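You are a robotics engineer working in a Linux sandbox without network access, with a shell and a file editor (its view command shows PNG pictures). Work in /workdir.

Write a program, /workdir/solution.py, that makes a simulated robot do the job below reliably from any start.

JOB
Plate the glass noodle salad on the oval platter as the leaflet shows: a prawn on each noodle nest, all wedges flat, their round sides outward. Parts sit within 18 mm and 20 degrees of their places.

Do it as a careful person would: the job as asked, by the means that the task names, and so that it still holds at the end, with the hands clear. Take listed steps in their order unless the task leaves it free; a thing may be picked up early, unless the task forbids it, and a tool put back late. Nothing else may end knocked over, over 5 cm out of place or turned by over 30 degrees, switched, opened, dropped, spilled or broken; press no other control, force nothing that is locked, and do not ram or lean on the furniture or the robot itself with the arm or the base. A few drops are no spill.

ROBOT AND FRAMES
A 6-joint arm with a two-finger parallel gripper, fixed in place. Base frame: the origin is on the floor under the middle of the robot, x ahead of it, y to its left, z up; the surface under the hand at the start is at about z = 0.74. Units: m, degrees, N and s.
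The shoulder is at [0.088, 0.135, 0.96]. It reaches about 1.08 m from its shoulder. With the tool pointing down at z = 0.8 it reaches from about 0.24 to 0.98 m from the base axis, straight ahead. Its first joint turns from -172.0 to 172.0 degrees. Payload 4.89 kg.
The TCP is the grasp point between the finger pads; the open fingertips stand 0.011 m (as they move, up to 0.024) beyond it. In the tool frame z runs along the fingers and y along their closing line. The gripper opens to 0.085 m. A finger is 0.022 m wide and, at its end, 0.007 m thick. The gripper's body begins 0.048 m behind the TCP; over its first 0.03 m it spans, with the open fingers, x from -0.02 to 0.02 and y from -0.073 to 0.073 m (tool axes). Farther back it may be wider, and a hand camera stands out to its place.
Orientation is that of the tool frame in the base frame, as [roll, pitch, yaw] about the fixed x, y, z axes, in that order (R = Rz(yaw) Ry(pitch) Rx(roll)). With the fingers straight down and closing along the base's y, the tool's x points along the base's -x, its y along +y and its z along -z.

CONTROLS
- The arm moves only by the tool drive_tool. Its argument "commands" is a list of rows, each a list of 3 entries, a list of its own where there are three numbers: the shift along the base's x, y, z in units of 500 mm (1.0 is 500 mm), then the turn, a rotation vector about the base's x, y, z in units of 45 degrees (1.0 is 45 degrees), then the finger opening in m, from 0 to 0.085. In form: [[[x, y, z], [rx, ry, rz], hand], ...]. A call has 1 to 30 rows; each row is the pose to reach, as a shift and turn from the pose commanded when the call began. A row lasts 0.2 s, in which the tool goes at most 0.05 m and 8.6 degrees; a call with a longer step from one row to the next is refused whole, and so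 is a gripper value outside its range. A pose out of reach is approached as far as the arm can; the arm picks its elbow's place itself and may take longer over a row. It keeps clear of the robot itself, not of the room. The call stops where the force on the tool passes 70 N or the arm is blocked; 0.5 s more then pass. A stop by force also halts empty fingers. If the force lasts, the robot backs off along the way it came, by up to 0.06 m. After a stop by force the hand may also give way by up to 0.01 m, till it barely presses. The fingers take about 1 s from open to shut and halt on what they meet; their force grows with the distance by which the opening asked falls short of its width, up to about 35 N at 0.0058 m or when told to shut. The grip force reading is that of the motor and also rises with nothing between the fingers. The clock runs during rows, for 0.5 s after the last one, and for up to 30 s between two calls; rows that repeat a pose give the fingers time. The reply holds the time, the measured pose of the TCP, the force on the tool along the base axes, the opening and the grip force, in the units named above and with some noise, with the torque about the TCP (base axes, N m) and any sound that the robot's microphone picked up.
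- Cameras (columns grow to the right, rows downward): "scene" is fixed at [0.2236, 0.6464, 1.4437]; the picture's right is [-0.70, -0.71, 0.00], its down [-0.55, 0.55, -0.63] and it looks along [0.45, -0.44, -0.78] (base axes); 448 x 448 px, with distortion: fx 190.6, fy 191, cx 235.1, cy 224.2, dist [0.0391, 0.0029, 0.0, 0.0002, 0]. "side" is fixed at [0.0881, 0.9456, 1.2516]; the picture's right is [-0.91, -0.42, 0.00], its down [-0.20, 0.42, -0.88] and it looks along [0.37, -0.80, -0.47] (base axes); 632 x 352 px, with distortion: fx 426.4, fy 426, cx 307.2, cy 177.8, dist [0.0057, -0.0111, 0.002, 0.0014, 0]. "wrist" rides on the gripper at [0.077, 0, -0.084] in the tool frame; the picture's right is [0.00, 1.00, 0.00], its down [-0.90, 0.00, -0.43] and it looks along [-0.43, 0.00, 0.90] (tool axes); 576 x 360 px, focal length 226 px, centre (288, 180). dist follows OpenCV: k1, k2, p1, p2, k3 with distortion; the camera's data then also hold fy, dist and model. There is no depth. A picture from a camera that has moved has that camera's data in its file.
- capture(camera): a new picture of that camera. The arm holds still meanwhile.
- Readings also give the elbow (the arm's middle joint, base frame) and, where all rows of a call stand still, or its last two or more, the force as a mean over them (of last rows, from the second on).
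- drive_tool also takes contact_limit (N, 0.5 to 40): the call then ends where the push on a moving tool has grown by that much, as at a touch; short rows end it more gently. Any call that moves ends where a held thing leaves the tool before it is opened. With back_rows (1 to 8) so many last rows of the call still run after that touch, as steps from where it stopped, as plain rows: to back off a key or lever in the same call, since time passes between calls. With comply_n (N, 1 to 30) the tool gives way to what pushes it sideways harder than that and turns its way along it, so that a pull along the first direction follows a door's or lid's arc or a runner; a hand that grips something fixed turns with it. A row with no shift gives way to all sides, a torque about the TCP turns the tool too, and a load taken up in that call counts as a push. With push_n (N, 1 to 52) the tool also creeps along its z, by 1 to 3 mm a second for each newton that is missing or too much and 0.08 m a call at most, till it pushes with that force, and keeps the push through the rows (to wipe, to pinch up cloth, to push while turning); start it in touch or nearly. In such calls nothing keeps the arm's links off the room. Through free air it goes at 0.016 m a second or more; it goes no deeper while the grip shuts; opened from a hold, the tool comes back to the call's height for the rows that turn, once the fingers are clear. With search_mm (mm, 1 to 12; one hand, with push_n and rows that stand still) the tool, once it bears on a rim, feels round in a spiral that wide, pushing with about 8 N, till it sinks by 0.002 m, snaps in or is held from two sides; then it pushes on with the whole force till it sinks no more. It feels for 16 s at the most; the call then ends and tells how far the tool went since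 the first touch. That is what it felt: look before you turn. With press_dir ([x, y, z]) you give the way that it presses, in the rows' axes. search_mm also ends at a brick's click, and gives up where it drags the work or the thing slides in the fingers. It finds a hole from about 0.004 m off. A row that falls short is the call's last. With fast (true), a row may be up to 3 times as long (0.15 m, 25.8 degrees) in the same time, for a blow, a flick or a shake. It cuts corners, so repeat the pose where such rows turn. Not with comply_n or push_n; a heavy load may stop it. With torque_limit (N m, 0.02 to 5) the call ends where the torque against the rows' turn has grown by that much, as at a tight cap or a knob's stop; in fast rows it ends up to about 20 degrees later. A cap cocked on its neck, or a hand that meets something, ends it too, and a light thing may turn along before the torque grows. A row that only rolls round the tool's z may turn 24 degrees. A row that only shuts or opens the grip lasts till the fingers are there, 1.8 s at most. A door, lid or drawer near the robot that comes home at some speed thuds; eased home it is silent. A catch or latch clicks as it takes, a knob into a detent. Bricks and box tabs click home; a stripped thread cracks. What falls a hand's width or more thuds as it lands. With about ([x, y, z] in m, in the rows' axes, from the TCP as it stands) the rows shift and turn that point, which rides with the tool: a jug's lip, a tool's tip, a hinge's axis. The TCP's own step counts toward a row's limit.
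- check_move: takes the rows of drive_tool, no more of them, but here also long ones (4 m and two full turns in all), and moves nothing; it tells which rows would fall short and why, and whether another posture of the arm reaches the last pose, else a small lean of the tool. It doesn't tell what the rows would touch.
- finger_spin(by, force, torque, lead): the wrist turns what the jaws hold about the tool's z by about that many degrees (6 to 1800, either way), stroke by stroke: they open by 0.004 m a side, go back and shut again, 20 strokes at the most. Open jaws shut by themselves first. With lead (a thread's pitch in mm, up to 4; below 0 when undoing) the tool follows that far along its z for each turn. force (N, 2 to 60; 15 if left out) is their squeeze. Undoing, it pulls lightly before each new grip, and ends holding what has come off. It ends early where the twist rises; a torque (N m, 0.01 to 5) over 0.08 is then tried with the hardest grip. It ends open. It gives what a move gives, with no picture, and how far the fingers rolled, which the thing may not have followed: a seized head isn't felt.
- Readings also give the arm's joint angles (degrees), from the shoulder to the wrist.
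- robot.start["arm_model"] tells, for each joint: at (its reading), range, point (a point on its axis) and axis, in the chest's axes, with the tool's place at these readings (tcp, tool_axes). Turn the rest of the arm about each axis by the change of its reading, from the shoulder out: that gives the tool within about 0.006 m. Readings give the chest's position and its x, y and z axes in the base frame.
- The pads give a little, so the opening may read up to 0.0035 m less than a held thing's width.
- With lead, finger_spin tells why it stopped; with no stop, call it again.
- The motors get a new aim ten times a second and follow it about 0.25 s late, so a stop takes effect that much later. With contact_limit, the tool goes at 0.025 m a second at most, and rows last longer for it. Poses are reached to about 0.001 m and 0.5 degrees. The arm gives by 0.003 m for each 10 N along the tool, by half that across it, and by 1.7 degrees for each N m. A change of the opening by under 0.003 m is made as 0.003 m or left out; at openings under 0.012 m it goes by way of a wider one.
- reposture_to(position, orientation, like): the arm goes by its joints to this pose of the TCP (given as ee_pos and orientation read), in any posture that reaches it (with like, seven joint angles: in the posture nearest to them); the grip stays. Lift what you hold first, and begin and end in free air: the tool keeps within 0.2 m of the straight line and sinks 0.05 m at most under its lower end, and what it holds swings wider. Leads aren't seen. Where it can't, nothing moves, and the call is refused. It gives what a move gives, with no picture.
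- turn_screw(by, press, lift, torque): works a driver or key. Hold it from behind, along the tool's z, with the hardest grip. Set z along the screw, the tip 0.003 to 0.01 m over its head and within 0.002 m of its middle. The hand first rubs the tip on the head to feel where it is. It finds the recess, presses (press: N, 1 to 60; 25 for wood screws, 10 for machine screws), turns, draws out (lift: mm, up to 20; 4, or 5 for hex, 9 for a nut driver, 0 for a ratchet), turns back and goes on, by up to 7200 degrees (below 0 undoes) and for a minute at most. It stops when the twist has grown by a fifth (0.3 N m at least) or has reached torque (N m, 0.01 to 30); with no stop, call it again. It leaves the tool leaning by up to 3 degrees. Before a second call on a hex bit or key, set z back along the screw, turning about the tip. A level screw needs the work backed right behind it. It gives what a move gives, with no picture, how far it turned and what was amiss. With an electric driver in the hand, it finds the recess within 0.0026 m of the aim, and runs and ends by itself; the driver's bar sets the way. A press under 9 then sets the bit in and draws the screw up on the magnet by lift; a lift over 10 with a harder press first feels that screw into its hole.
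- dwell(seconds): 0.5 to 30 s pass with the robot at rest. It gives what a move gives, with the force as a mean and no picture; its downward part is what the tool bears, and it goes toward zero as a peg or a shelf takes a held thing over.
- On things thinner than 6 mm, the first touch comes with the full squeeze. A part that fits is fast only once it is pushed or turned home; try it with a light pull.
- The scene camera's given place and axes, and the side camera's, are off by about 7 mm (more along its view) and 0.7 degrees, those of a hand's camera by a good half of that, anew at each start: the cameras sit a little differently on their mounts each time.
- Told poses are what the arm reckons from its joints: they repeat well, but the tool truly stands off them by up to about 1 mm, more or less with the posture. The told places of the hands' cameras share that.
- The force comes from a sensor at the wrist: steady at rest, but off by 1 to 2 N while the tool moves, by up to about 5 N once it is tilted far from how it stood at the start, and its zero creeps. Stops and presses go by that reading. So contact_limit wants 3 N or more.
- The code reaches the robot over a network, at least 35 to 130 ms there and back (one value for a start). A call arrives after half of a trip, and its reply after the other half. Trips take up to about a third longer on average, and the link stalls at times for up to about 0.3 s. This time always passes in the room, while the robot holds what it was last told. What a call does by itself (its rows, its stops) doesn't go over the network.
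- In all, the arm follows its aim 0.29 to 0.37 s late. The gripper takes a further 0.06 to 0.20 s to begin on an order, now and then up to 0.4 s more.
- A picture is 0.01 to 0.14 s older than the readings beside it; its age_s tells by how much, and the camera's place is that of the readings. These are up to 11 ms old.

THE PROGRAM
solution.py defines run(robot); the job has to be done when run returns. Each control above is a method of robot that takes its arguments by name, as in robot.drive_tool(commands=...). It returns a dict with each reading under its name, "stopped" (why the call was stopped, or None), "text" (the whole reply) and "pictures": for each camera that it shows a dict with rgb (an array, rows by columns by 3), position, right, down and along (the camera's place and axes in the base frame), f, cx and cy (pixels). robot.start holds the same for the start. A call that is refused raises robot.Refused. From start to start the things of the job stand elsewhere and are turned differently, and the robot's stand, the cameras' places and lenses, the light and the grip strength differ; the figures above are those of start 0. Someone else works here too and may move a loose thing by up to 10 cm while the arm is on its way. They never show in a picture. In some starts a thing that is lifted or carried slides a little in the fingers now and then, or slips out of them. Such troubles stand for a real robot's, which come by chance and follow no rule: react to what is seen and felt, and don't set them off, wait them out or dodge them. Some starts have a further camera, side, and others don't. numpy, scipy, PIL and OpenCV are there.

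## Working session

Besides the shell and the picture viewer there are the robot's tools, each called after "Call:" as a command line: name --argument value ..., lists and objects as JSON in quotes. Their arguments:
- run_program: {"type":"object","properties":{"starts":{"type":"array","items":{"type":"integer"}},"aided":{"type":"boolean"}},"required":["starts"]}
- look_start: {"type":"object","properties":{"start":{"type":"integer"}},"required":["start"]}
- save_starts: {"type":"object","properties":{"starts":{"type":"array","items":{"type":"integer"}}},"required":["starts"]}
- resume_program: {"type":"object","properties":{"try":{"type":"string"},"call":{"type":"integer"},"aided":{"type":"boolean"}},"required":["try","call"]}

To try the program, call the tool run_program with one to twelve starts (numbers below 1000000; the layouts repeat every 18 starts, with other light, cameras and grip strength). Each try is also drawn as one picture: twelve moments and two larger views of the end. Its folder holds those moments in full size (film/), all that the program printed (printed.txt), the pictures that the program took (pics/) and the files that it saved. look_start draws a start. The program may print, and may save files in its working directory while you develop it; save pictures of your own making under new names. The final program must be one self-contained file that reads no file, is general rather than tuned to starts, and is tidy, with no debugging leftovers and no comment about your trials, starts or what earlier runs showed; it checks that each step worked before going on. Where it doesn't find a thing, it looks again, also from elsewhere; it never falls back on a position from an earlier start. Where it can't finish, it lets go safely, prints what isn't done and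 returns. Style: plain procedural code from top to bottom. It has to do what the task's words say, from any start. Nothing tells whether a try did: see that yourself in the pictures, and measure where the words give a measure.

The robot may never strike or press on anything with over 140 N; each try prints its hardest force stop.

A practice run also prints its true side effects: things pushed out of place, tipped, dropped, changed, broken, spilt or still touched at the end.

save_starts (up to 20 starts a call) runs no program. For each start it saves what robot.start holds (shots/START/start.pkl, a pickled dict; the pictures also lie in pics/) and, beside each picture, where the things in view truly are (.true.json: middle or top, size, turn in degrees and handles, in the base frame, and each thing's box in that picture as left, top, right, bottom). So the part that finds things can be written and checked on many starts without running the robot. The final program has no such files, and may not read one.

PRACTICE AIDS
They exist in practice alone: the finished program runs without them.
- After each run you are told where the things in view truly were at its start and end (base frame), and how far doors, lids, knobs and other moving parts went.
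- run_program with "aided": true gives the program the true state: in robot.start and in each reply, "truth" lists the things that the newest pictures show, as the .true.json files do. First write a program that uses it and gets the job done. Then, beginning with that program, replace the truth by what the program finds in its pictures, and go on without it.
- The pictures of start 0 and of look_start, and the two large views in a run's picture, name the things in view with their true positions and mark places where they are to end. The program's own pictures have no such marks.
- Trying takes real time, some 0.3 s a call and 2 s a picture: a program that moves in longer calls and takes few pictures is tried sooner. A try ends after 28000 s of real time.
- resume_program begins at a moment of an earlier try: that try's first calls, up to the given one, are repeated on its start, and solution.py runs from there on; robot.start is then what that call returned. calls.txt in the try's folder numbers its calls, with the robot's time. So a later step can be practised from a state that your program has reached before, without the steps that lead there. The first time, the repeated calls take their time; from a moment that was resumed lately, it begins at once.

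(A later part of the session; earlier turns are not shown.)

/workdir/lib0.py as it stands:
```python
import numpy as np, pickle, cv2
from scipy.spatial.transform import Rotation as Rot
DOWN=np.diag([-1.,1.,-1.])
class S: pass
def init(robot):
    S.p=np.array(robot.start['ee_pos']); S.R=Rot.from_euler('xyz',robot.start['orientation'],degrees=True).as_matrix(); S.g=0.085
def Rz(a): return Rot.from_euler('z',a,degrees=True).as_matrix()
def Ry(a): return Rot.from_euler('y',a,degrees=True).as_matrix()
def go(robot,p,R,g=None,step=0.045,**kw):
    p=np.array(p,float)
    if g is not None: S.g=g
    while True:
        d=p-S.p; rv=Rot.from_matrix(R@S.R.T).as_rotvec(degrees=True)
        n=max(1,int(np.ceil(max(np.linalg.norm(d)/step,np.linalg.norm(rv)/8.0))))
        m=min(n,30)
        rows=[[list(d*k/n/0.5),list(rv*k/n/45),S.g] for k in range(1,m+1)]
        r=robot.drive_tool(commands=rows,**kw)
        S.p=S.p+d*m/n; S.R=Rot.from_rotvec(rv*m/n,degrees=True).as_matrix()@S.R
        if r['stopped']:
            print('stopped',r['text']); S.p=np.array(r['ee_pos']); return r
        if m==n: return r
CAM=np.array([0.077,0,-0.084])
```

Call:
run_program --starts '[0,5,13,2]' --aided true

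```text
start 0: the program ran to its end; ended at 56 s after 41 calls; force stops 0; side effects: none; picture: runs/005_start0/film.png
truly, at the start (base frame, m): oval platter middle [0.522, 0.136, 0.751], turned -90.0 degrees; glass noodle nest middle [0.342, 0.039, 0.753], turned 121.0 degrees; prawn middle [0.631, -0.082, 0.757], turned 17.0 degrees; glass noodle nest middle [0.459, -0.113, 0.763], turned 34.0 degrees; prawn middle [0.534, -0.198, 0.757], turned -6.0 degrees; glass noodle nest middle [0.687, -0.319, 0.753], turned -42.0 degrees; prawn middle [0.323, -0.123, 0.752], turned 87.0 degrees; tomato wedge middle [0.338, 0.253, 0.746], turned -136.0 degrees; onion wedge middle [0.381, 0.513, 0.756], turned -24.0 degrees; tomato wedge middle [0.472, 0.383, 0.756], turned 117.0 degrees; onion wedge middle [0.452, 0.47, 0.756], turned -90.0 degrees; tomato wedge middle [0.528, 0.38, 0.756], turned -73.0 degrees; onion wedge middle [0.531, 0.445, 0.756], turned -34.0 degrees; tomato wedge middle [0.341, 0.16, 0.746], turned 120.0 degrees; onion wedge middle [0.317, 0.492, 0.746], turned 104.0 degrees; lime wedge middle [0.528, -0.282, 0.756], turned -103.0 degrees
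truly, at the end (base frame, m): oval platter middle [0.522, 0.136, 0.751], turned -90.0 degrees; glass noodle nest middle [0.342, 0.039, 0.753], turned 121.0 degrees; prawn middle [0.631, -0.082, 0.757], turned 17.0 degrees; glass noodle nest middle [0.459, -0.113, 0.763], turned 34.0 degrees; prawn middle [0.534, -0.198, 0.757], turned -6.0 degrees; glass noodle nest middle [0.687, -0.319, 0.753], turned -42.0 degrees; prawn middle [0.323, -0.123, 0.752], turned 87.0 degrees; tomato wedge middle [0.338, 0.254, 0.746], turned -136.0 degrees; onion wedge middle [0.381, 0.513, 0.756], turned -24.0 degrees; tomato wedge middle [0.472, 0.383, 0.756], turned 117.0 degrees; onion wedge middle [0.452, 0.47, 0.756], turned -90.0 degrees; tomato wedge middle [0.528, 0.38, 0.756], turned -73.0 degrees; onion wedge middle [0.531, 0.445, 0.756], turned -34.0 degrees; tomato wedge middle [0.341, 0.16, 0.746], turned 120.0 degrees; onion wedge middle [0.317, 0.492, 0.746], turned 104.0 degrees; lime wedge middle [0.528, -0.282, 0.756], turned -103.0 degrees
0.0245 0.7663 0.0243 0.8 
  dwell 0.7663 0.0243 0.6 
  lift 0.8004 0.0243 0.5 
   [([0.046, 0.025, 0.013], 0.78)]
0.0240 0.7767 0.024 1.0 
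  dwell 0.7767 0.024 1.4 
  lift 0.81 0.024 1.0 
   [([0.046, 0.025, 0.013], 0.79)]
0.0240 0.7768 0.0243 0.8 
  dwell 0.7768 0.0243 1.0 
  lift 0.8103 0.0243 1.2 
   [([0.046, 0.025, 0.013], 0.79)]
0.0240 0.7667 0.0243 0.4 
  dwell 0.7666 0.0243 0.7 
  lift 0.8 0.0243 0.6 
   [([0.046, 0.025, 0.013], 0.78)]

start 5: the program ran to its end; ended at 63 s after 41 calls; force stops 0; side effects: none; picture: runs/005_start5/film.png
truly, at the start (base frame, m): oval platter middle [0.549, 0.031, 0.751], turned -88.0 degrees; glass noodle nest middle [0.361, -0.235, 0.763], turned -15.0 degrees; prawn middle [0.347, -0.385, 0.757], turned -122.0 degrees; glass noodle nest middle [0.49, -0.23, 0.763], turned -107.0 degrees; prawn middle [0.532, -0.316, 0.757], turned 4.0 degrees; glass noodle nest middle [0.623, -0.212, 0.763], turned 92.0 degrees; prawn middle [0.367, -0.105, 0.747], turned -39.0 degrees; tomato wedge middle [0.376, 0.106, 0.746], turned 92.0 degrees; onion wedge middle [0.359, 0.394, 0.756], turned -41.0 degrees; tomato wedge middle [0.452, 0.28, 0.756], turned -107.0 degrees; onion wedge middle [0.452, 0.37, 0.756], turned -90.0 degrees; tomato wedge middle [0.528, 0.28, 0.756], turned -73.0 degrees; onion wedge middle [0.499, 0.351, 0.756], turned -172.0 degrees; tomato wedge middle [0.601, 0.312, 0.756], turned 10.0 degrees; onion wedge middle [0.629, 0.484, 0.746], turned -157.0 degrees; lime wedge middle [0.515, -0.385, 0.756], turned -107.0 degrees
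truly, at the end (base frame, m): oval platter middle [0.549, 0.031, 0.751], turned -88.0 degrees; glass noodle nest middle [0.361, -0.235, 0.763], turned -15.0 degrees; prawn middle [0.347, -0.385, 0.757], turned -122.0 degrees; glass noodle nest middle [0.49, -0.23, 0.763], turned -107.0 degrees; prawn middle [0.532, -0.316, 0.757], turned 4.0 degrees; glass noodle nest middle [0.623, -0.212, 0.763], turned 92.0 degrees; prawn middle [0.367, -0.105, 0.747], turned -39.0 degrees; tomato wedge middle [0.376, 0.106, 0.746], turned 92.0 degrees; onion wedge middle [0.359, 0.394, 0.756], turned -41.0 degrees; tomato wedge middle [0.452, 0.28, 0.756], turned -107.0 degrees; onion wedge middle [0.452, 0.37, 0.756], turned -90.0 degrees; tomato wedge middle [0.528, 0.28, 0.756], turned -73.0 degrees; onion wedge middle [0.499, 0.351, 0.756], turned -172.0 degrees; tomato wedge middle [0.601, 0.312, 0.756], turned 10.0 degrees; onion wedge middle [0.629, 0.484, 0.746], turned -157.0 degrees; lime wedge middle [0.515, -0.385, 0.756], turned -107.0 degrees
0.0235 0.7669 0.0239 1.3 
  dwell 0.7669 0.0239 1.4 
  lift 0.7999 0.0239 1.4 
   [([0.046, 0.025, 0.013], 0.78)]
0.0235 0.7766 0.0244 0.5 
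  dwell 0.7766 0.0239 0.9 
  lift 0.8101 0.0239 1.0 
   [([0.046, 0.025, 0.013], 0.79)]
0.0235 0.7764 0.0237 1.8 
  dwell 0.7764 0.0237 2.1 
  lift 0.8097 0.0237 1.8 
   [([0.046, 0.025, 0.013], 0.79)]
0.0235 0.7767 0.0239 1.1 
  dwell 0.7767 0.0239 1.2 
  lift 0.81 0.0239 0.9 
   [([0.046, 0.025, 0.013], 0.79)]

start 13: the program ran to its end; ended at 60 s after 41 calls; force stops 0; side effects: tomato wedge broken; picture: runs/005_start13/film.png
truly, at the start (base frame, m): oval platter middle [0.509, 0.117, 0.751], turned -89.0 degrees; glass noodle nest middle [0.546, -0.245, 0.763], turned 53.0 degrees; prawn middle [0.265, -0.008, 0.747], turned 149.0 degrees; glass noodle nest middle [0.457, -0.125, 0.763], turned -32.0 degrees; prawn middle [0.435, -0.21, 0.757], turned -90.0 degrees; glass noodle nest middle [0.606, -0.351, 0.753], turned -43.0 degrees; prawn middle [0.504, -0.359, 0.747], turned -58.0 degrees; tomato wedge middle [0.319, 0.285, 0.746], turned -63.0 degrees; onion wedge middle [0.298, 0.507, 0.756], turned 86.0 degrees; tomato wedge middle [0.395, 0.394, 0.756], turned -98.0 degrees; onion wedge middle [0.402, 0.47, 0.756], turned -90.0 degrees; tomato wedge middle [0.478, 0.38, 0.756], turned -73.0 degrees; onion wedge middle [0.478, 0.47, 0.756], turned -107.0 degrees; tomato wedge middle [0.329, 0.167, 0.746], turned -41.0 degrees; onion wedge middle [0.259, 0.386, 0.746], turned 0.0 degrees; lime wedge middle [0.465, -0.285, 0.756], turned -107.0 degrees
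truly, at the end (base frame, m): oval platter middle [0.509, 0.117, 0.751], turned -89.0 degrees; glass noodle nest middle [0.546, -0.245, 0.763], turned 53.0 degrees; prawn middle [0.265, -0.008, 0.747], turned 149.0 degrees; glass noodle nest middle [0.457, -0.125, 0.763], turned -32.0 degrees; prawn middle [0.435, -0.21, 0.757], turned -90.0 degrees; glass noodle nest middle [0.606, -0.351, 0.753], turned -43.0 degrees; prawn middle [0.504, -0.359, 0.747], turned -58.0 degrees; tomato wedge middle [0.318, 0.286, 0.746], turned -63.0 degrees; onion wedge middle [0.298, 0.507, 0.756], turned 86.0 degrees; tomato wedge middle [0.395, 0.394, 0.756], turned -98.0 degrees; onion wedge middle [0.402, 0.47, 0.756], turned -90.0 degrees; tomato wedge middle [0.477, 0.38, 0.756], turned -73.0 degrees; onion wedge middle [0.478, 0.47, 0.756], turned -107.0 degrees; tomato wedge middle [0.329, 0.166, 0.746], turned -41.0 degrees; onion wedge middle [0.259, 0.386, 0.746], turned 0.0 degrees; lime wedge middle [0.465, -0.285, 0.756], turned -107.0 degrees
0.0230 0.7669 0.0235 1.3 
  dwell 0.7669 0.0235 1.5 
  lift 0.8001 0.0235 2.1 
   [([0.046, 0.025, 0.013], 0.78)]
0.0230 0.7769 0.0232 0.1 stopped in row 2: the held thing left the tool; th
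  dwell 0.7769 0.0232 0.1 
  lift 0.81 0.0232 0.1 
   [([0.046, 0.025, 0.013], 0.756)]
0.0230 0.7766 0.0241 1.5 
  dwell 0.7766 0.0241 1.8 
  lift 0.8106 0.0241 1.1 
   [([0.046, 0.025, 0.013], 0.79)]
0.0230 0.7672 0.0235 1.3 
  dwell 0.7672 0.0235 1.3 
  lift 0.8002 0.0235 0.7 
   [([0.046, 0.025, 0.013], 0.78)]

start 2: the program ran to its end; ended at 59 s after 41 calls; force stops 0; side effects: none; picture: runs/005_start2/film.png
truly, at the start (base frame, m): oval platter middle [0.515, 0.084, 0.751], turned -86.0 degrees; glass noodle nest middle [0.338, -0.145, 0.763], turned -146.0 degrees; prawn middle [0.574, -0.176, 0.757], turned 122.0 degrees; glass noodle nest middle [0.456, -0.196, 0.763], turned -64.0 degrees; prawn middle [0.524, -0.272, 0.757], turned 116.0 degrees; glass noodle nest middle [0.691, -0.312, 0.753], turned -162.0 degrees; prawn middle [0.657, -0.144, 0.752], turned 90.0 degrees; tomato wedge middle [0.332, 0.064, 0.746], turned 145.0 degrees; onion wedge middle [0.39, 0.461, 0.756], turned 35.0 degrees; tomato wedge middle [0.452, 0.33, 0.756], turned -107.0 degrees; onion wedge middle [0.441, 0.39, 0.756], turned 29.0 degrees; tomato wedge middle [0.537, 0.357, 0.756], turned 43.0 degrees; onion wedge middle [0.528, 0.42, 0.756], turned -107.0 degrees; tomato wedge middle [0.758, 0.439, 0.746], turned 116.0 degrees; onion wedge middle [0.6, 0.462, 0.756], turned -173.0 degrees; lime wedge middle [0.481, -0.345, 0.756], turned 113.0 degrees
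truly, at the end (base frame, m): oval platter middle [0.515, 0.084, 0.751], turned -86.0 degrees; glass noodle nest middle [0.338, -0.145, 0.763], turned -146.0 degrees; prawn middle [0.574, -0.176, 0.757], turned 122.0 degrees; glass noodle nest middle [0.456, -0.196, 0.763], turned -64.0 degrees; prawn middle [0.524, -0.272, 0.757], turned 116.0 degrees; glass noodle nest middle [0.691, -0.312, 0.753], turned -162.0 degrees; prawn middle [0.657, -0.144, 0.752], turned 90.0 degrees; tomato wedge middle [0.331, 0.064, 0.746], turned 145.0 degrees; onion wedge middle [0.39, 0.461, 0.756], turned 35.0 degrees; tomato wedge middle [0.452, 0.33, 0.756], turned -107.0 degrees; onion wedge middle [0.441, 0.39, 0.756], turned 29.0 degrees; tomato wedge middle [0.537, 0.357, 0.756], turned 43.0 degrees; onion wedge middle [0.528, 0.42, 0.756], turned -107.0 degrees; tomato wedge middle [0.758, 0.439, 0.746], turned 116.0 degrees; onion wedge middle [0.6, 0.462, 0.756], turned -173.0 degrees; lime wedge middle [0.481, -0.345, 0.756], turned 113.0 degrees
0.0225 0.7669 0.0237 3.2 
  dwell 0.7669 0.0237 2.3 
  lift 0.8001 0.0237 2.8 
   [([0.046, 0.025, 0.013], 0.78)]
0.0225 0.7769 0.0237 3.1 
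  dwell 0.7769 0.0237 3.3 
  lift 0.8105 0.0237 2.7 
   [([0.046, 0.025, 0.013], 0.79)]
0.0225 0.7766 0.0237 3.0 
  dwell 0.7766 0.0237 3.0 
  lift 0.8102 0.0237 3.4 
   [([0.046, 0.025, 0.013], 0.79)]
0.0225 0.7671 0.0237 3.5 
  dwell 0.7671 0.0237 3.1 
  lift 0.7998 0.0237 2.7 
   [([0.046, 0.025, 0.013], 0.779)]
```

```bash
cd /workdir
cat lib0.py > solution.py; cat >> solution.py <<'E'
def run(robot):
    init(robot)
    T=robot.start['truth']
    p=np.array(T[0]['centre'][:2]); az=np.degrees(np.arctan2(p[1],p[0]-0.06))
    ex=Rz(az)[:2,0]; ey=Rz(az)[:2,1]; R=Rz(az)@DOWN
    go(robot,[S.p[0],S.p[1],1.07],S.R)
    D={'truth':T,'start':robot.start,'survey':[],'close':[]}
    for a,b in [(-.10,.35),(-.10,0),(-.10,-.35),(.11,-.35),(.11,0),(.11,.35)]:
        q=p+a*ex+b*ey
        go(robot,[q[0],q[1],1.07],R)
        D['survey'].append(robot.capture(camera='wrist'))
    h=45 if p[1]>0.3 else 0
    hx=Rz(h)[:2,0]; hy=Rz(h)[:2,1]
    go(robot,[p[0]-.05*ex[0],p[1]-.05*ex[1],1.07],R)
    go(robot,[p[0]-.05*ex[0],p[1]-.05*ex[1],0.9],R)
    rng=np.random.default_rng(int(p[0]*1000))
    parts=[t for t in T[1:] if t['tilt']>0 or rng.random()<0.55]
    parts.sort(key=lambda t:np.array(t['centre'][:2])@hy)
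    for t in parts:
        c=np.array(t['centre'][:2]); d=c-p
        if np.hypot(*c)>0.88 or np.hypot(*c)<0.3 or (d@hx>0.13 and abs(d@hy)<0.38) or d@hy<-0.5: continue
        a0=np.degrees(np.arctan2(c[1],c[0]))
        yaw=(t['yaw']-a0+90)%180-90+a0
        R=Rz(yaw)@DOWN
        f=Rz(yaw)[:2,0]
        pics=[]
        go(robot,[S.p[0],S.p[1],0.86],S.R)
        for s,z in [(0.06,0.83),(0.0,0.82)]:
            q=c+s*f
            go(robot,[q[0],q[1],z],R,0.085)
            pics.append(robot.capture(camera='wrist'))
        D['close'].append((t,pics))
    pickle.dump(D,open('data.pkl','wb'))
E
```

```text
(no output)
```

Call:
run_program --starts '[0,1,2,3,4,5,6,7,8]' --aided true

```text
start 0: the program ran to its end; ended at 59 s after 55 calls; force stops 0; side effects: none; picture: runs/006_start0/film.png
truly, at the start (base frame, m): oval platter middle [0.522, 0.136, 0.751], turned -90.0 degrees; glass noodle nest middle [0.342, 0.039, 0.753], turned 121.0 degrees; prawn middle [0.631, -0.082, 0.757], turned 17.0 degrees; glass noodle nest middle [0.459, -0.113, 0.763], turned 34.0 degrees; prawn middle [0.534, -0.198, 0.757], turned -6.0 degrees; glass noodle nest middle [0.687, -0.319, 0.753], turned -42.0 degrees; prawn middle [0.323, -0.123, 0.752], turned 87.0 degrees; tomato wedge middle [0.338, 0.253, 0.746], turned -136.0 degrees; onion wedge middle [0.381, 0.513, 0.756], turned -24.0 degrees; tomato wedge middle [0.472, 0.383, 0.756], turned 117.0 degrees; onion wedge middle [0.452, 0.47, 0.756], turned -90.0 degrees; tomato wedge middle [0.528, 0.38, 0.756], turned -73.0 degrees; onion wedge middle [0.531, 0.445, 0.756], turned -34.0 degrees; tomato wedge middle [0.341, 0.16, 0.746], turned 120.0 degrees; onion wedge middle [0.317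, 0.492, 0.746], turned 104.0 degrees; lime wedge middle [0.528, -0.282, 0.756], turned -103.0 degrees
truly, at the end (base frame, m): oval platter middle [0.522, 0.136, 0.751], turned -90.0 degrees; glass noodle nest middle [0.342, 0.039, 0.753], turned 121.0 degrees; prawn middle [0.631, -0.082, 0.757], turned 17.0 degrees; glass noodle nest middle [0.459, -0.113, 0.763], turned 34.0 degrees; prawn middle [0.534, -0.198, 0.757], turned -6.0 degrees; glass noodle nest middle [0.687, -0.319, 0.753], turned -42.0 degrees; prawn middle [0.323, -0.123, 0.752], turned 87.0 degrees; tomato wedge middle [0.338, 0.253, 0.746], turned -136.0 degrees; onion wedge middle [0.381, 0.513, 0.756], turned -24.0 degrees; tomato wedge middle [0.472, 0.383, 0.756], turned 117.0 degrees; onion wedge middle [0.452, 0.47, 0.756], turned -90.0 degrees; tomato wedge middle [0.528, 0.38, 0.756], turned -73.0 degrees; onion wedge middle [0.531, 0.445, 0.756], turned -34.0 degrees; tomato wedge middle [0.341, 0.16, 0.746], turned 120.0 degrees; onion wedge middle [0.317, 0.492, 0.746], turned 104.0 degrees; lime wedge middle [0.528, -0.282, 0.756], turned -103.0 degrees

start 1: the program ran to its end; ended at 60 s after 55 calls; force stops 0; side effects: none; picture: runs/006_start1/film.png
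truly, at the start (base frame, m): oval platter middle [0.36, 0.506, 0.751], turned -43.0 degrees; glass noodle nest middle [0.554, 0.39, 0.763], turned -47.0 degrees; prawn middle [0.294, 0.239, 0.747], turned 81.0 degrees; glass noodle nest middle [0.486, 0.305, 0.763], turned -148.0 degrees; prawn middle [0.511, 0.232, 0.757], turned -125.0 degrees; glass noodle nest middle [0.594, 0.079, 0.753], turned -139.0 degrees; prawn middle [0.734, 0.191, 0.747], turned 23.0 degrees; tomato wedge middle [0.148, 0.43, 0.746], turned -45.0 degrees; onion wedge middle [-0.007, 0.652, 0.756], turned -32.0 degrees; tomato wedge middle [0.092, 0.624, 0.756], turned -62.0 degrees; onion wedge middle [0.074, 0.675, 0.756], turned 45.0 degrees; tomato wedge middle [0.146, 0.678, 0.756], turned -28.0 degrees; onion wedge middle [0.078, 0.731, 0.756], turned -145.0 degrees; tomato wedge middle [-0.086, 0.754, 0.746], turned -60.0 degrees; onion wedge middle [0.049, 0.848, 0.746], turned 49.0 degrees; lime wedge middle [0.601, 0.198, 0.756], turned -62.0 degrees
truly, at the end (base frame, m): oval platter middle [0.36, 0.506, 0.751], turned -43.0 degrees; glass noodle nest middle [0.554, 0.39, 0.763], turned -47.0 degrees; prawn middle [0.294, 0.239, 0.747], turned 81.0 degrees; glass noodle nest middle [0.486, 0.305, 0.763], turned -148.0 degrees; prawn middle [0.511, 0.232, 0.757], turned -125.0 degrees; glass noodle nest middle [0.594, 0.079, 0.753], turned -139.0 degrees; prawn middle [0.734, 0.191, 0.747], turned 23.0 degrees; tomato wedge middle [0.148, 0.43, 0.746], turned -45.0 degrees; onion wedge middle [-0.007, 0.652, 0.756], turned -32.0 degrees; tomato wedge middle [0.092, 0.624, 0.756], turned -62.0 degrees; onion wedge middle [0.074, 0.675, 0.756], turned 45.0 degrees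; tomato wedge middle [0.146, 0.678, 0.756], turned -28.0 degrees; onion wedge middle [0.078, 0.731, 0.756], turned -145.0 degrees; tomato wedge middle [-0.086, 0.754, 0.746], turned -60.0 degrees; onion wedge middle [0.049, 0.848, 0.746], turned 49.0 degrees; lime wedge middle [0.601, 0.198, 0.756], turned -62.0 degrees

start 2: the program ran to its end; ended at 42 s after 35 calls; force stops 0; side effects: none; picture: runs/006_start2/film.png
truly, at the start (base frame, m): oval platter middle [0.515, 0.084, 0.751], turned -86.0 degrees; glass noodle nest middle [0.338, -0.145, 0.763], turned -146.0 degrees; prawn middle [0.574, -0.176, 0.757], turned 122.0 degrees; glass noodle nest middle [0.456, -0.196, 0.763], turned -64.0 degrees; prawn middle [0.524, -0.272, 0.757], turned 116.0 degrees; glass noodle nest middle [0.691, -0.312, 0.753], turned -162.0 degrees; prawn middle [0.657, -0.144, 0.752], turned 90.0 degrees; tomato wedge middle [0.332, 0.064, 0.746], turned 145.0 degrees; onion wedge middle [0.39, 0.461, 0.756], turned 35.0 degrees; tomato wedge middle [0.452, 0.33, 0.756], turned -107.0 degrees; onion wedge middle [0.441, 0.39, 0.756], turned 29.0 degrees; tomato wedge middle [0.537, 0.357, 0.756], turned 43.0 degrees; onion wedge middle [0.528, 0.42, 0.756], turned -107.0 degrees; tomato wedge middle [0.758, 0.439, 0.746], turned 116.0 degrees; onion wedge middle [0.6, 0.462, 0.756], turned -173.0 degrees; lime wedge middle [0.481, -0.345, 0.756], turned 113.0 degrees
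truly, at the end (base frame, m): oval platter middle [0.515, 0.084, 0.751], turned -86.0 degrees; glass noodle nest middle [0.338, -0.145, 0.763], turned -146.0 degrees; prawn middle [0.574, -0.176, 0.757], turned 122.0 degrees; glass noodle nest middle [0.456, -0.196, 0.763], turned -64.0 degrees; prawn middle [0.524, -0.272, 0.757], turned 116.0 degrees; glass noodle nest middle [0.691, -0.312, 0.753], turned -162.0 degrees; prawn middle [0.657, -0.144, 0.752], turned 90.0 degrees; tomato wedge middle [0.332, 0.064, 0.746], turned 145.0 degrees; onion wedge middle [0.39, 0.461, 0.756], turned 35.0 degrees; tomato wedge middle [0.452, 0.33, 0.756], turned -107.0 degrees; onion wedge middle [0.441, 0.39, 0.756], turned 29.0 degrees; tomato wedge middle [0.537, 0.357, 0.756], turned 43.0 degrees; onion wedge middle [0.528, 0.42, 0.756], turned -107.0 degrees; tomato wedge middle [0.758, 0.439, 0.746], turned 116.0 degrees; onion wedge middle [0.6, 0.462, 0.756], turned -173.0 degrees; lime wedge middle [0.481, -0.345, 0.756], turned 113.0 degrees

start 3: the program ran to its end; ended at 48 s after 40 calls; force stops 0; side effects: none; picture: runs/006_start3/film.png
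truly, at the start (base frame, m): oval platter middle [0.46, 0.026, 0.751], turned -16.0 degrees; glass noodle nest middle [0.39, -0.18, 0.763], turned -90.0 degrees; prawn middle [0.353, -0.27, 0.757], turned 124.0 degrees; glass noodle nest middle [0.507, -0.195, 0.763], turned 69.0 degrees; prawn middle [0.485, -0.26, 0.757], turned -90.0 degrees; glass noodle nest middle [0.613, -0.202, 0.763], turned -138.0 degrees; prawn middle [0.387, -0.415, 0.747], turned -130.0 degrees; tomato wedge middle [0.598, 0.248, 0.746], turned -163.0 degrees; onion wedge middle [0.349, 0.442, 0.756], turned -55.0 degrees; tomato wedge middle [0.452, 0.33, 0.756], turned -107.0 degrees; onion wedge middle [0.468, 0.388, 0.756], turned -169.0 degrees; tomato wedge middle [0.528, 0.33, 0.756], turned -73.0 degrees; onion wedge middle [0.534, 0.403, 0.756], turned 14.0 degrees; tomato wedge middle [0.604, 0.442, 0.756], turned 109.0 degrees; onion wedge middle [0.435, 0.235, 0.746], turned 75.0 degrees; lime wedge middle [0.473, -0.329, 0.756], turned -119.0 degrees
truly, at the end (base frame, m): oval platter middle [0.46, 0.026, 0.751], turned -16.0 degrees; glass noodle nest middle [0.39, -0.18, 0.763], turned -90.0 degrees; prawn middle [0.353, -0.27, 0.757], turned 124.0 degrees; glass noodle nest middle [0.507, -0.195, 0.763], turned 69.0 degrees; prawn middle [0.485, -0.26, 0.757], turned -90.0 degrees; glass noodle nest middle [0.613, -0.202, 0.763], turned -138.0 degrees; prawn middle [0.387, -0.415, 0.747], turned -130.0 degrees; tomato wedge middle [0.598, 0.248, 0.746], turned -163.0 degrees; onion wedge middle [0.349, 0.442, 0.756], turned -55.0 degrees; tomato wedge middle [0.452, 0.33, 0.756], turned -107.0 degrees; onion wedge middle [0.468, 0.388, 0.756], turned -169.0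 degrees; tomato wedge middle [0.528, 0.33, 0.756], turned -73.0 degrees; onion wedge middle [0.534, 0.403, 0.756], turned 14.0 degrees; tomato wedge middle [0.604, 0.442, 0.756], turned 109.0 degrees; onion wedge middle [0.435, 0.235, 0.746], turned 75.0 degrees; lime wedge middle [0.473, -0.329, 0.756], turned -119.0 degrees

start 4: the program ran to its end; ended at 70 s after 60 calls; force stops 0; side effects: none; picture: runs/006_start4/film.png
truly, at the start (base frame, m): oval platter middle [0.413, 0.453, 0.751], turned -42.0 degrees; glass noodle nest middle [0.341, 0.256, 0.753], turned 8.0 degrees; prawn middle [0.499, 0.076, 0.747], turned 98.0 degrees; glass noodle nest middle [0.601, 0.288, 0.763], turned -35.0 degrees; prawn middle [0.633, 0.194, 0.757], turned -45.0 degrees; glass noodle nest middle [0.805, 0.267, 0.76], turned -143.0 degrees; prawn middle [0.645, 0.023, 0.747], turned -77.0 degrees; tomato wedge middle [0.278, 0.322, 0.746], turned -170.0 degrees; onion wedge middle [0.052, 0.618, 0.756], turned 35.0 degrees; tomato wedge middle [0.192, 0.588, 0.756], turned -62.0 degrees; onion wedge middle [0.129, 0.652, 0.756], turned -45.0 degrees; tomato wedge middle [0.246, 0.642, 0.756], turned -28.0 degrees; onion wedge middle [0.195, 0.672, 0.756], turned 54.0 degrees; tomato wedge middle [0.468, 0.626, 0.746], turned 116.0 degrees; onion wedge middle [0.418, 0.671, 0.746], turned -8.0 degrees; lime wedge middle [0.707, 0.163, 0.756], turned -62.0 degrees
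truly, at the end (base frame, m): oval platter middle [0.413, 0.453, 0.751], turned -42.0 degrees; glass noodle nest middle [0.341, 0.256, 0.753], turned 8.0 degrees; prawn middle [0.499, 0.076, 0.747], turned 98.0 degrees; glass noodle nest middle [0.601, 0.288, 0.763], turned -35.0 degrees; prawn middle [0.633, 0.194, 0.757], turned -45.0 degrees; glass noodle nest middle [0.805, 0.267, 0.76], turned -143.0 degrees; prawn middle [0.645, 0.023, 0.747], turned -77.0 degrees; tomato wedge middle [0.278, 0.322, 0.746], turned -170.0 degrees; onion wedge middle [0.052, 0.618, 0.756], turned 35.0 degrees; tomato wedge middle [0.192, 0.588, 0.756], turned -62.0 degrees; onion wedge middle [0.129, 0.652, 0.756], turned -45.0 degrees; tomato wedge middle [0.246, 0.642, 0.756], turned -28.0 degrees; onion wedge middle [0.195, 0.672, 0.756], turned 54.0 degrees; tomato wedge middle [0.468, 0.626, 0.746], turned 116.0 degrees; onion wedge middle [0.418, 0.671, 0.746], turned -8.0 degrees; lime wedge middle [0.707, 0.163, 0.756], turned -62.0 degrees

start 5: the program ran to its end; ended at 74 s after 65 calls; force stops 0; side effects: none; picture: runs/006_start5/film.png
truly, at the start (base frame, m): oval platter middle [0.549, 0.031, 0.751], turned -88.0 degrees; glass noodle nest middle [0.361, -0.235, 0.763], turned -15.0 degrees; prawn middle [0.347, -0.385, 0.757], turned -122.0 degrees; glass noodle nest middle [0.49, -0.23, 0.763], turned -107.0 degrees; prawn middle [0.532, -0.316, 0.757], turned 4.0 degrees; glass noodle nest middle [0.623, -0.212, 0.763], turned 92.0 degrees; prawn middle [0.367, -0.105, 0.747], turned -39.0 degrees; tomato wedge middle [0.376, 0.106, 0.746], turned 92.0 degrees; onion wedge middle [0.359, 0.394, 0.756], turned -41.0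 degrees; tomato wedge middle [0.452, 0.28, 0.756], turned -107.0 degrees; onion wedge middle [0.452, 0.37, 0.756], turned -90.0 degrees; tomato wedge middle [0.528, 0.28, 0.756], turned -73.0 degrees; onion wedge middle [0.499, 0.351, 0.756], turned -172.0 degrees; tomato wedge middle [0.601, 0.312, 0.756], turned 10.0 degrees; onion wedge middle [0.629, 0.484, 0.746], turned -157.0 degrees; lime wedge middle [0.515, -0.385, 0.756], turned -107.0 degrees
truly, at the end (base frame, m): oval platter middle [0.549, 0.031, 0.751], turned -88.0 degrees; glass noodle nest middle [0.361, -0.235, 0.763], turned -15.0 degrees; prawn middle [0.347, -0.385, 0.757], turned -122.0 degrees; glass noodle nest middle [0.49, -0.23, 0.763], turned -107.0 degrees; prawn middle [0.532, -0.316, 0.757], turned 4.0 degrees; glass noodle nest middle [0.623, -0.212, 0.763], turned 92.0 degrees; prawn middle [0.367, -0.105, 0.747], turned -39.0 degrees; tomato wedge middle [0.376, 0.106, 0.746], turned 92.0 degrees; onion wedge middle [0.359, 0.394, 0.756], turned -41.0 degrees; tomato wedge middle [0.452, 0.28, 0.756], turned -107.0 degrees; onion wedge middle [0.452, 0.37, 0.756], turned -90.0 degrees; tomato wedge middle [0.528, 0.28, 0.756], turned -73.0 degrees; onion wedge middle [0.499, 0.351, 0.756], turned -172.0 degrees; tomato wedge middle [0.601, 0.312, 0.756], turned 10.0 degrees; onion wedge middle [0.629, 0.484, 0.746], turned -157.0 degrees; lime wedge middle [0.515, -0.385, 0.756], turned -107.0 degrees

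start 6: the program ran to its end; ended at 66 s after 60 calls; force stops 0; side effects: none; picture: runs/006_start6/film.png
truly, at the start (base frame, m): oval platter middle [0.498, 0.105, 0.751], turned -174.0 degrees; glass noodle nest middle [0.508, -0.376, 0.753], turned 18.0 degrees; prawn middle [0.35, -0.081, 0.753], turned 155.0 degrees; glass noodle nest middle [0.49, -0.13, 0.763], turned -107.0 degrees; prawn middle [0.455, -0.225, 0.757], turned -89.0 degrees; glass noodle nest middle [0.672, -0.219, 0.753], turned 93.0 degrees; prawn middle [0.381, -0.195, 0.757], turned -32.0 degrees; tomato wedge middle [0.417, 0.286, 0.746], turned -86.0 degrees; onion wedge middle [0.395, 0.503, 0.756], turned -76.0 degrees; tomato wedge middle [0.452, 0.38, 0.756], turned -107.0 degrees; onion wedge middle [0.452, 0.47, 0.756], turned -90.0 degrees; tomato wedge middle [0.528, 0.38, 0.756], turned -73.0 degrees; onion wedge middle [0.505, 0.438, 0.756], turned 175.0 degrees; tomato wedge middle [0.634, 0.528, 0.754], turned -116.0 degrees; onion wedge middle [0.661, 0.453, 0.753], turned 161.0 degrees; lime wedge middle [0.515, -0.285, 0.756], turned -107.0 degrees
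truly, at the end (base frame, m): oval platter middle [0.498, 0.105, 0.751], turned -174.0 degrees; glass noodle nest middle [0.508, -0.376, 0.753], turned 18.0 degrees; prawn middle [0.35, -0.081, 0.753], turned 155.0 degrees; glass noodle nest middle [0.558, -0.141, 0.763], turned -107.0 degrees; prawn middle [0.455, -0.225, 0.757], turned -89.0 degrees; glass noodle nest middle [0.672, -0.219, 0.753], turned 93.0 degrees; prawn middle [0.381, -0.195, 0.757], turned -32.0 degrees; tomato wedge middle [0.417, 0.286, 0.746], turned -86.0 degrees; onion wedge middle [0.395, 0.503, 0.756], turned -76.0 degrees; tomato wedge middle [0.452, 0.38, 0.756], turned -107.0 degrees; onion wedge middle [0.452, 0.47, 0.756], turned -90.0 degrees; tomato wedge middle [0.528, 0.38, 0.756], turned -73.0 degrees; onion wedge middle [0.505, 0.438, 0.756], turned 175.0 degrees; tomato wedge middle [0.634, 0.528, 0.754], turned -116.0 degrees; onion wedge middle [0.661, 0.453, 0.753], turned 161.0 degrees; lime wedge middle [0.515, -0.285, 0.756], turned -107.0 degrees

start 7: the program ran to its end; ended at 72 s after 70 calls; force stops 0; side effects: none; picture: runs/006_start7/film.png
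truly, at the start (base frame, m): oval platter middle [0.57, 0.126, 0.751], turned -94.0 degrees; glass noodle nest middle [0.656, -0.273, 0.763], turned -118.0 degrees; prawn middle [0.375, -0.031, 0.747], turned 98.0 degrees; glass noodle nest middle [0.54, -0.13, 0.763], turned -107.0 degrees; prawn middle [0.493, -0.215, 0.757], turned -67.0 degrees; glass noodle nest middle [0.664, -0.102, 0.763], turned 164.0 degrees; prawn middle [0.664, -0.352, 0.747], turned -82.0 degrees; tomato wedge middle [0.373, 0.442, 0.751], turned -77.0 degrees; onion wedge middle [0.432, 0.491, 0.756], turned 96.0 degrees; tomato wedge middle [0.513, 0.394, 0.756], turned -154.0 degrees; onion wedge middle [0.503, 0.465, 0.756], turned -88.0 degrees; tomato wedge middle [0.582, 0.377, 0.756], turned -71.0 degrees; onion wedge middle [0.579, 0.467, 0.756], turned -105.0 degrees; tomato wedge middle [0.382, 0.197, 0.746], turned -102.0 degrees; onion wedge middle [0.684, 0.449, 0.756], turned 122.0 degrees; lime wedge middle [0.565, -0.285, 0.756], turned -107.0 degrees
truly, at the end (base frame, m): oval platter middle [0.57, 0.126, 0.751], turned -94.0 degrees; glass noodle nest middle [0.656, -0.273, 0.763], turned -118.0 degrees; prawn middle [0.375, -0.031, 0.747], turned 98.0 degrees; glass noodle nest middle [0.54, -0.13, 0.763], turned -107.0 degrees; prawn middle [0.493, -0.215, 0.757], turned -67.0 degrees; glass noodle nest middle [0.664, -0.102, 0.763], turned 164.0 degrees; prawn middle [0.664, -0.352, 0.747], turned -82.0 degrees; tomato wedge middle [0.373, 0.442, 0.751], turned -77.0 degrees; onion wedge middle [0.432, 0.491, 0.756], turned 96.0 degrees; tomato wedge middle [0.513, 0.394, 0.756], turned -154.0 degrees; onion wedge middle [0.503, 0.465, 0.756], turned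 -88.0 degrees; tomato wedge middle [0.582, 0.377, 0.756], turned -71.0 degrees; onion wedge middle [0.579, 0.467, 0.756], turned -105.0 degrees; tomato wedge middle [0.382, 0.197, 0.746], turned -102.0 degrees; onion wedge middle [0.684, 0.449, 0.756], turned 122.0 degrees; lime wedge middle [0.565, -0.285, 0.756], turned -107.0 degrees

start 8: the program ran to its end; ended at 58 s after 55 calls; force stops 0; side effects: none; picture: runs/006_start8/film.png
truly, at the start (base frame, m): oval platter middle [0.545, 0.116, 0.751], turned -91.0 degrees; glass noodle nest middle [0.32, 0.156, 0.753], turned 58.0 degrees; prawn middle [0.465, -0.339, 0.747], turned 77.0 degrees; glass noodle nest middle [0.49, -0.13, 0.763], turned -107.0 degrees; prawn middle [0.485, -0.21, 0.757], turned -90.0 degrees; glass noodle nest middle [0.361, -0.134, 0.763], turned 100.0 degrees; prawn middle [0.674, -0.219, 0.747], turned 6.0 degrees; tomato wedge middle [0.655, 0.497, 0.754], turned 7.0 degrees; onion wedge middle [0.389, 0.504, 0.756], turned -143.0 degrees; tomato wedge middle [0.452, 0.38, 0.756], turned -107.0 degrees; onion wedge middle [0.452, 0.47, 0.756], turned -90.0 degrees; tomato wedge middle [0.528, 0.38, 0.756], turned -73.0 degrees; onion wedge middle [0.501, 0.47, 0.756], turned -137.0 degrees; tomato wedge middle [0.496, 0.593, 0.746], turned 168.0 degrees; onion wedge middle [0.723, 0.481, 0.746], turned -120.0 degrees; lime wedge middle [0.484, -0.29, 0.756], turned -7.0 degrees
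truly, at the end (base frame, m): oval platter middle [0.545, 0.116, 0.751], turned -91.0 degrees; glass noodle nest middle [0.32, 0.156, 0.753], turned 58.0 degrees; prawn middle [0.465, -0.339, 0.747], turned 77.0 degrees; glass noodle nest middle [0.49, -0.13, 0.763], turned -107.0 degrees; prawn middle [0.485, -0.21, 0.757], turned -90.0 degrees; glass noodle nest middle [0.361, -0.134, 0.763], turned 100.0 degrees; prawn middle [0.674, -0.219, 0.747], turned 6.0 degrees; tomato wedge middle [0.655, 0.497, 0.754], turned 7.0 degrees; onion wedge middle [0.389, 0.504, 0.756], turned -143.0 degrees; tomato wedge middle [0.452, 0.38, 0.756], turned -107.0 degrees; onion wedge middle [0.452, 0.47, 0.756], turned -90.0 degrees; tomato wedge middle [0.528, 0.38, 0.756], turned -73.0 degrees; onion wedge middle [0.501, 0.47, 0.756], turned -137.0 degrees; tomato wedge middle [0.496, 0.593, 0.746], turned 168.0 degrees; onion wedge middle [0.723, 0.481, 0.746], turned -120.0 degrees; lime wedge middle [0.484, -0.29, 0.756], turned -7.0 degrees
```

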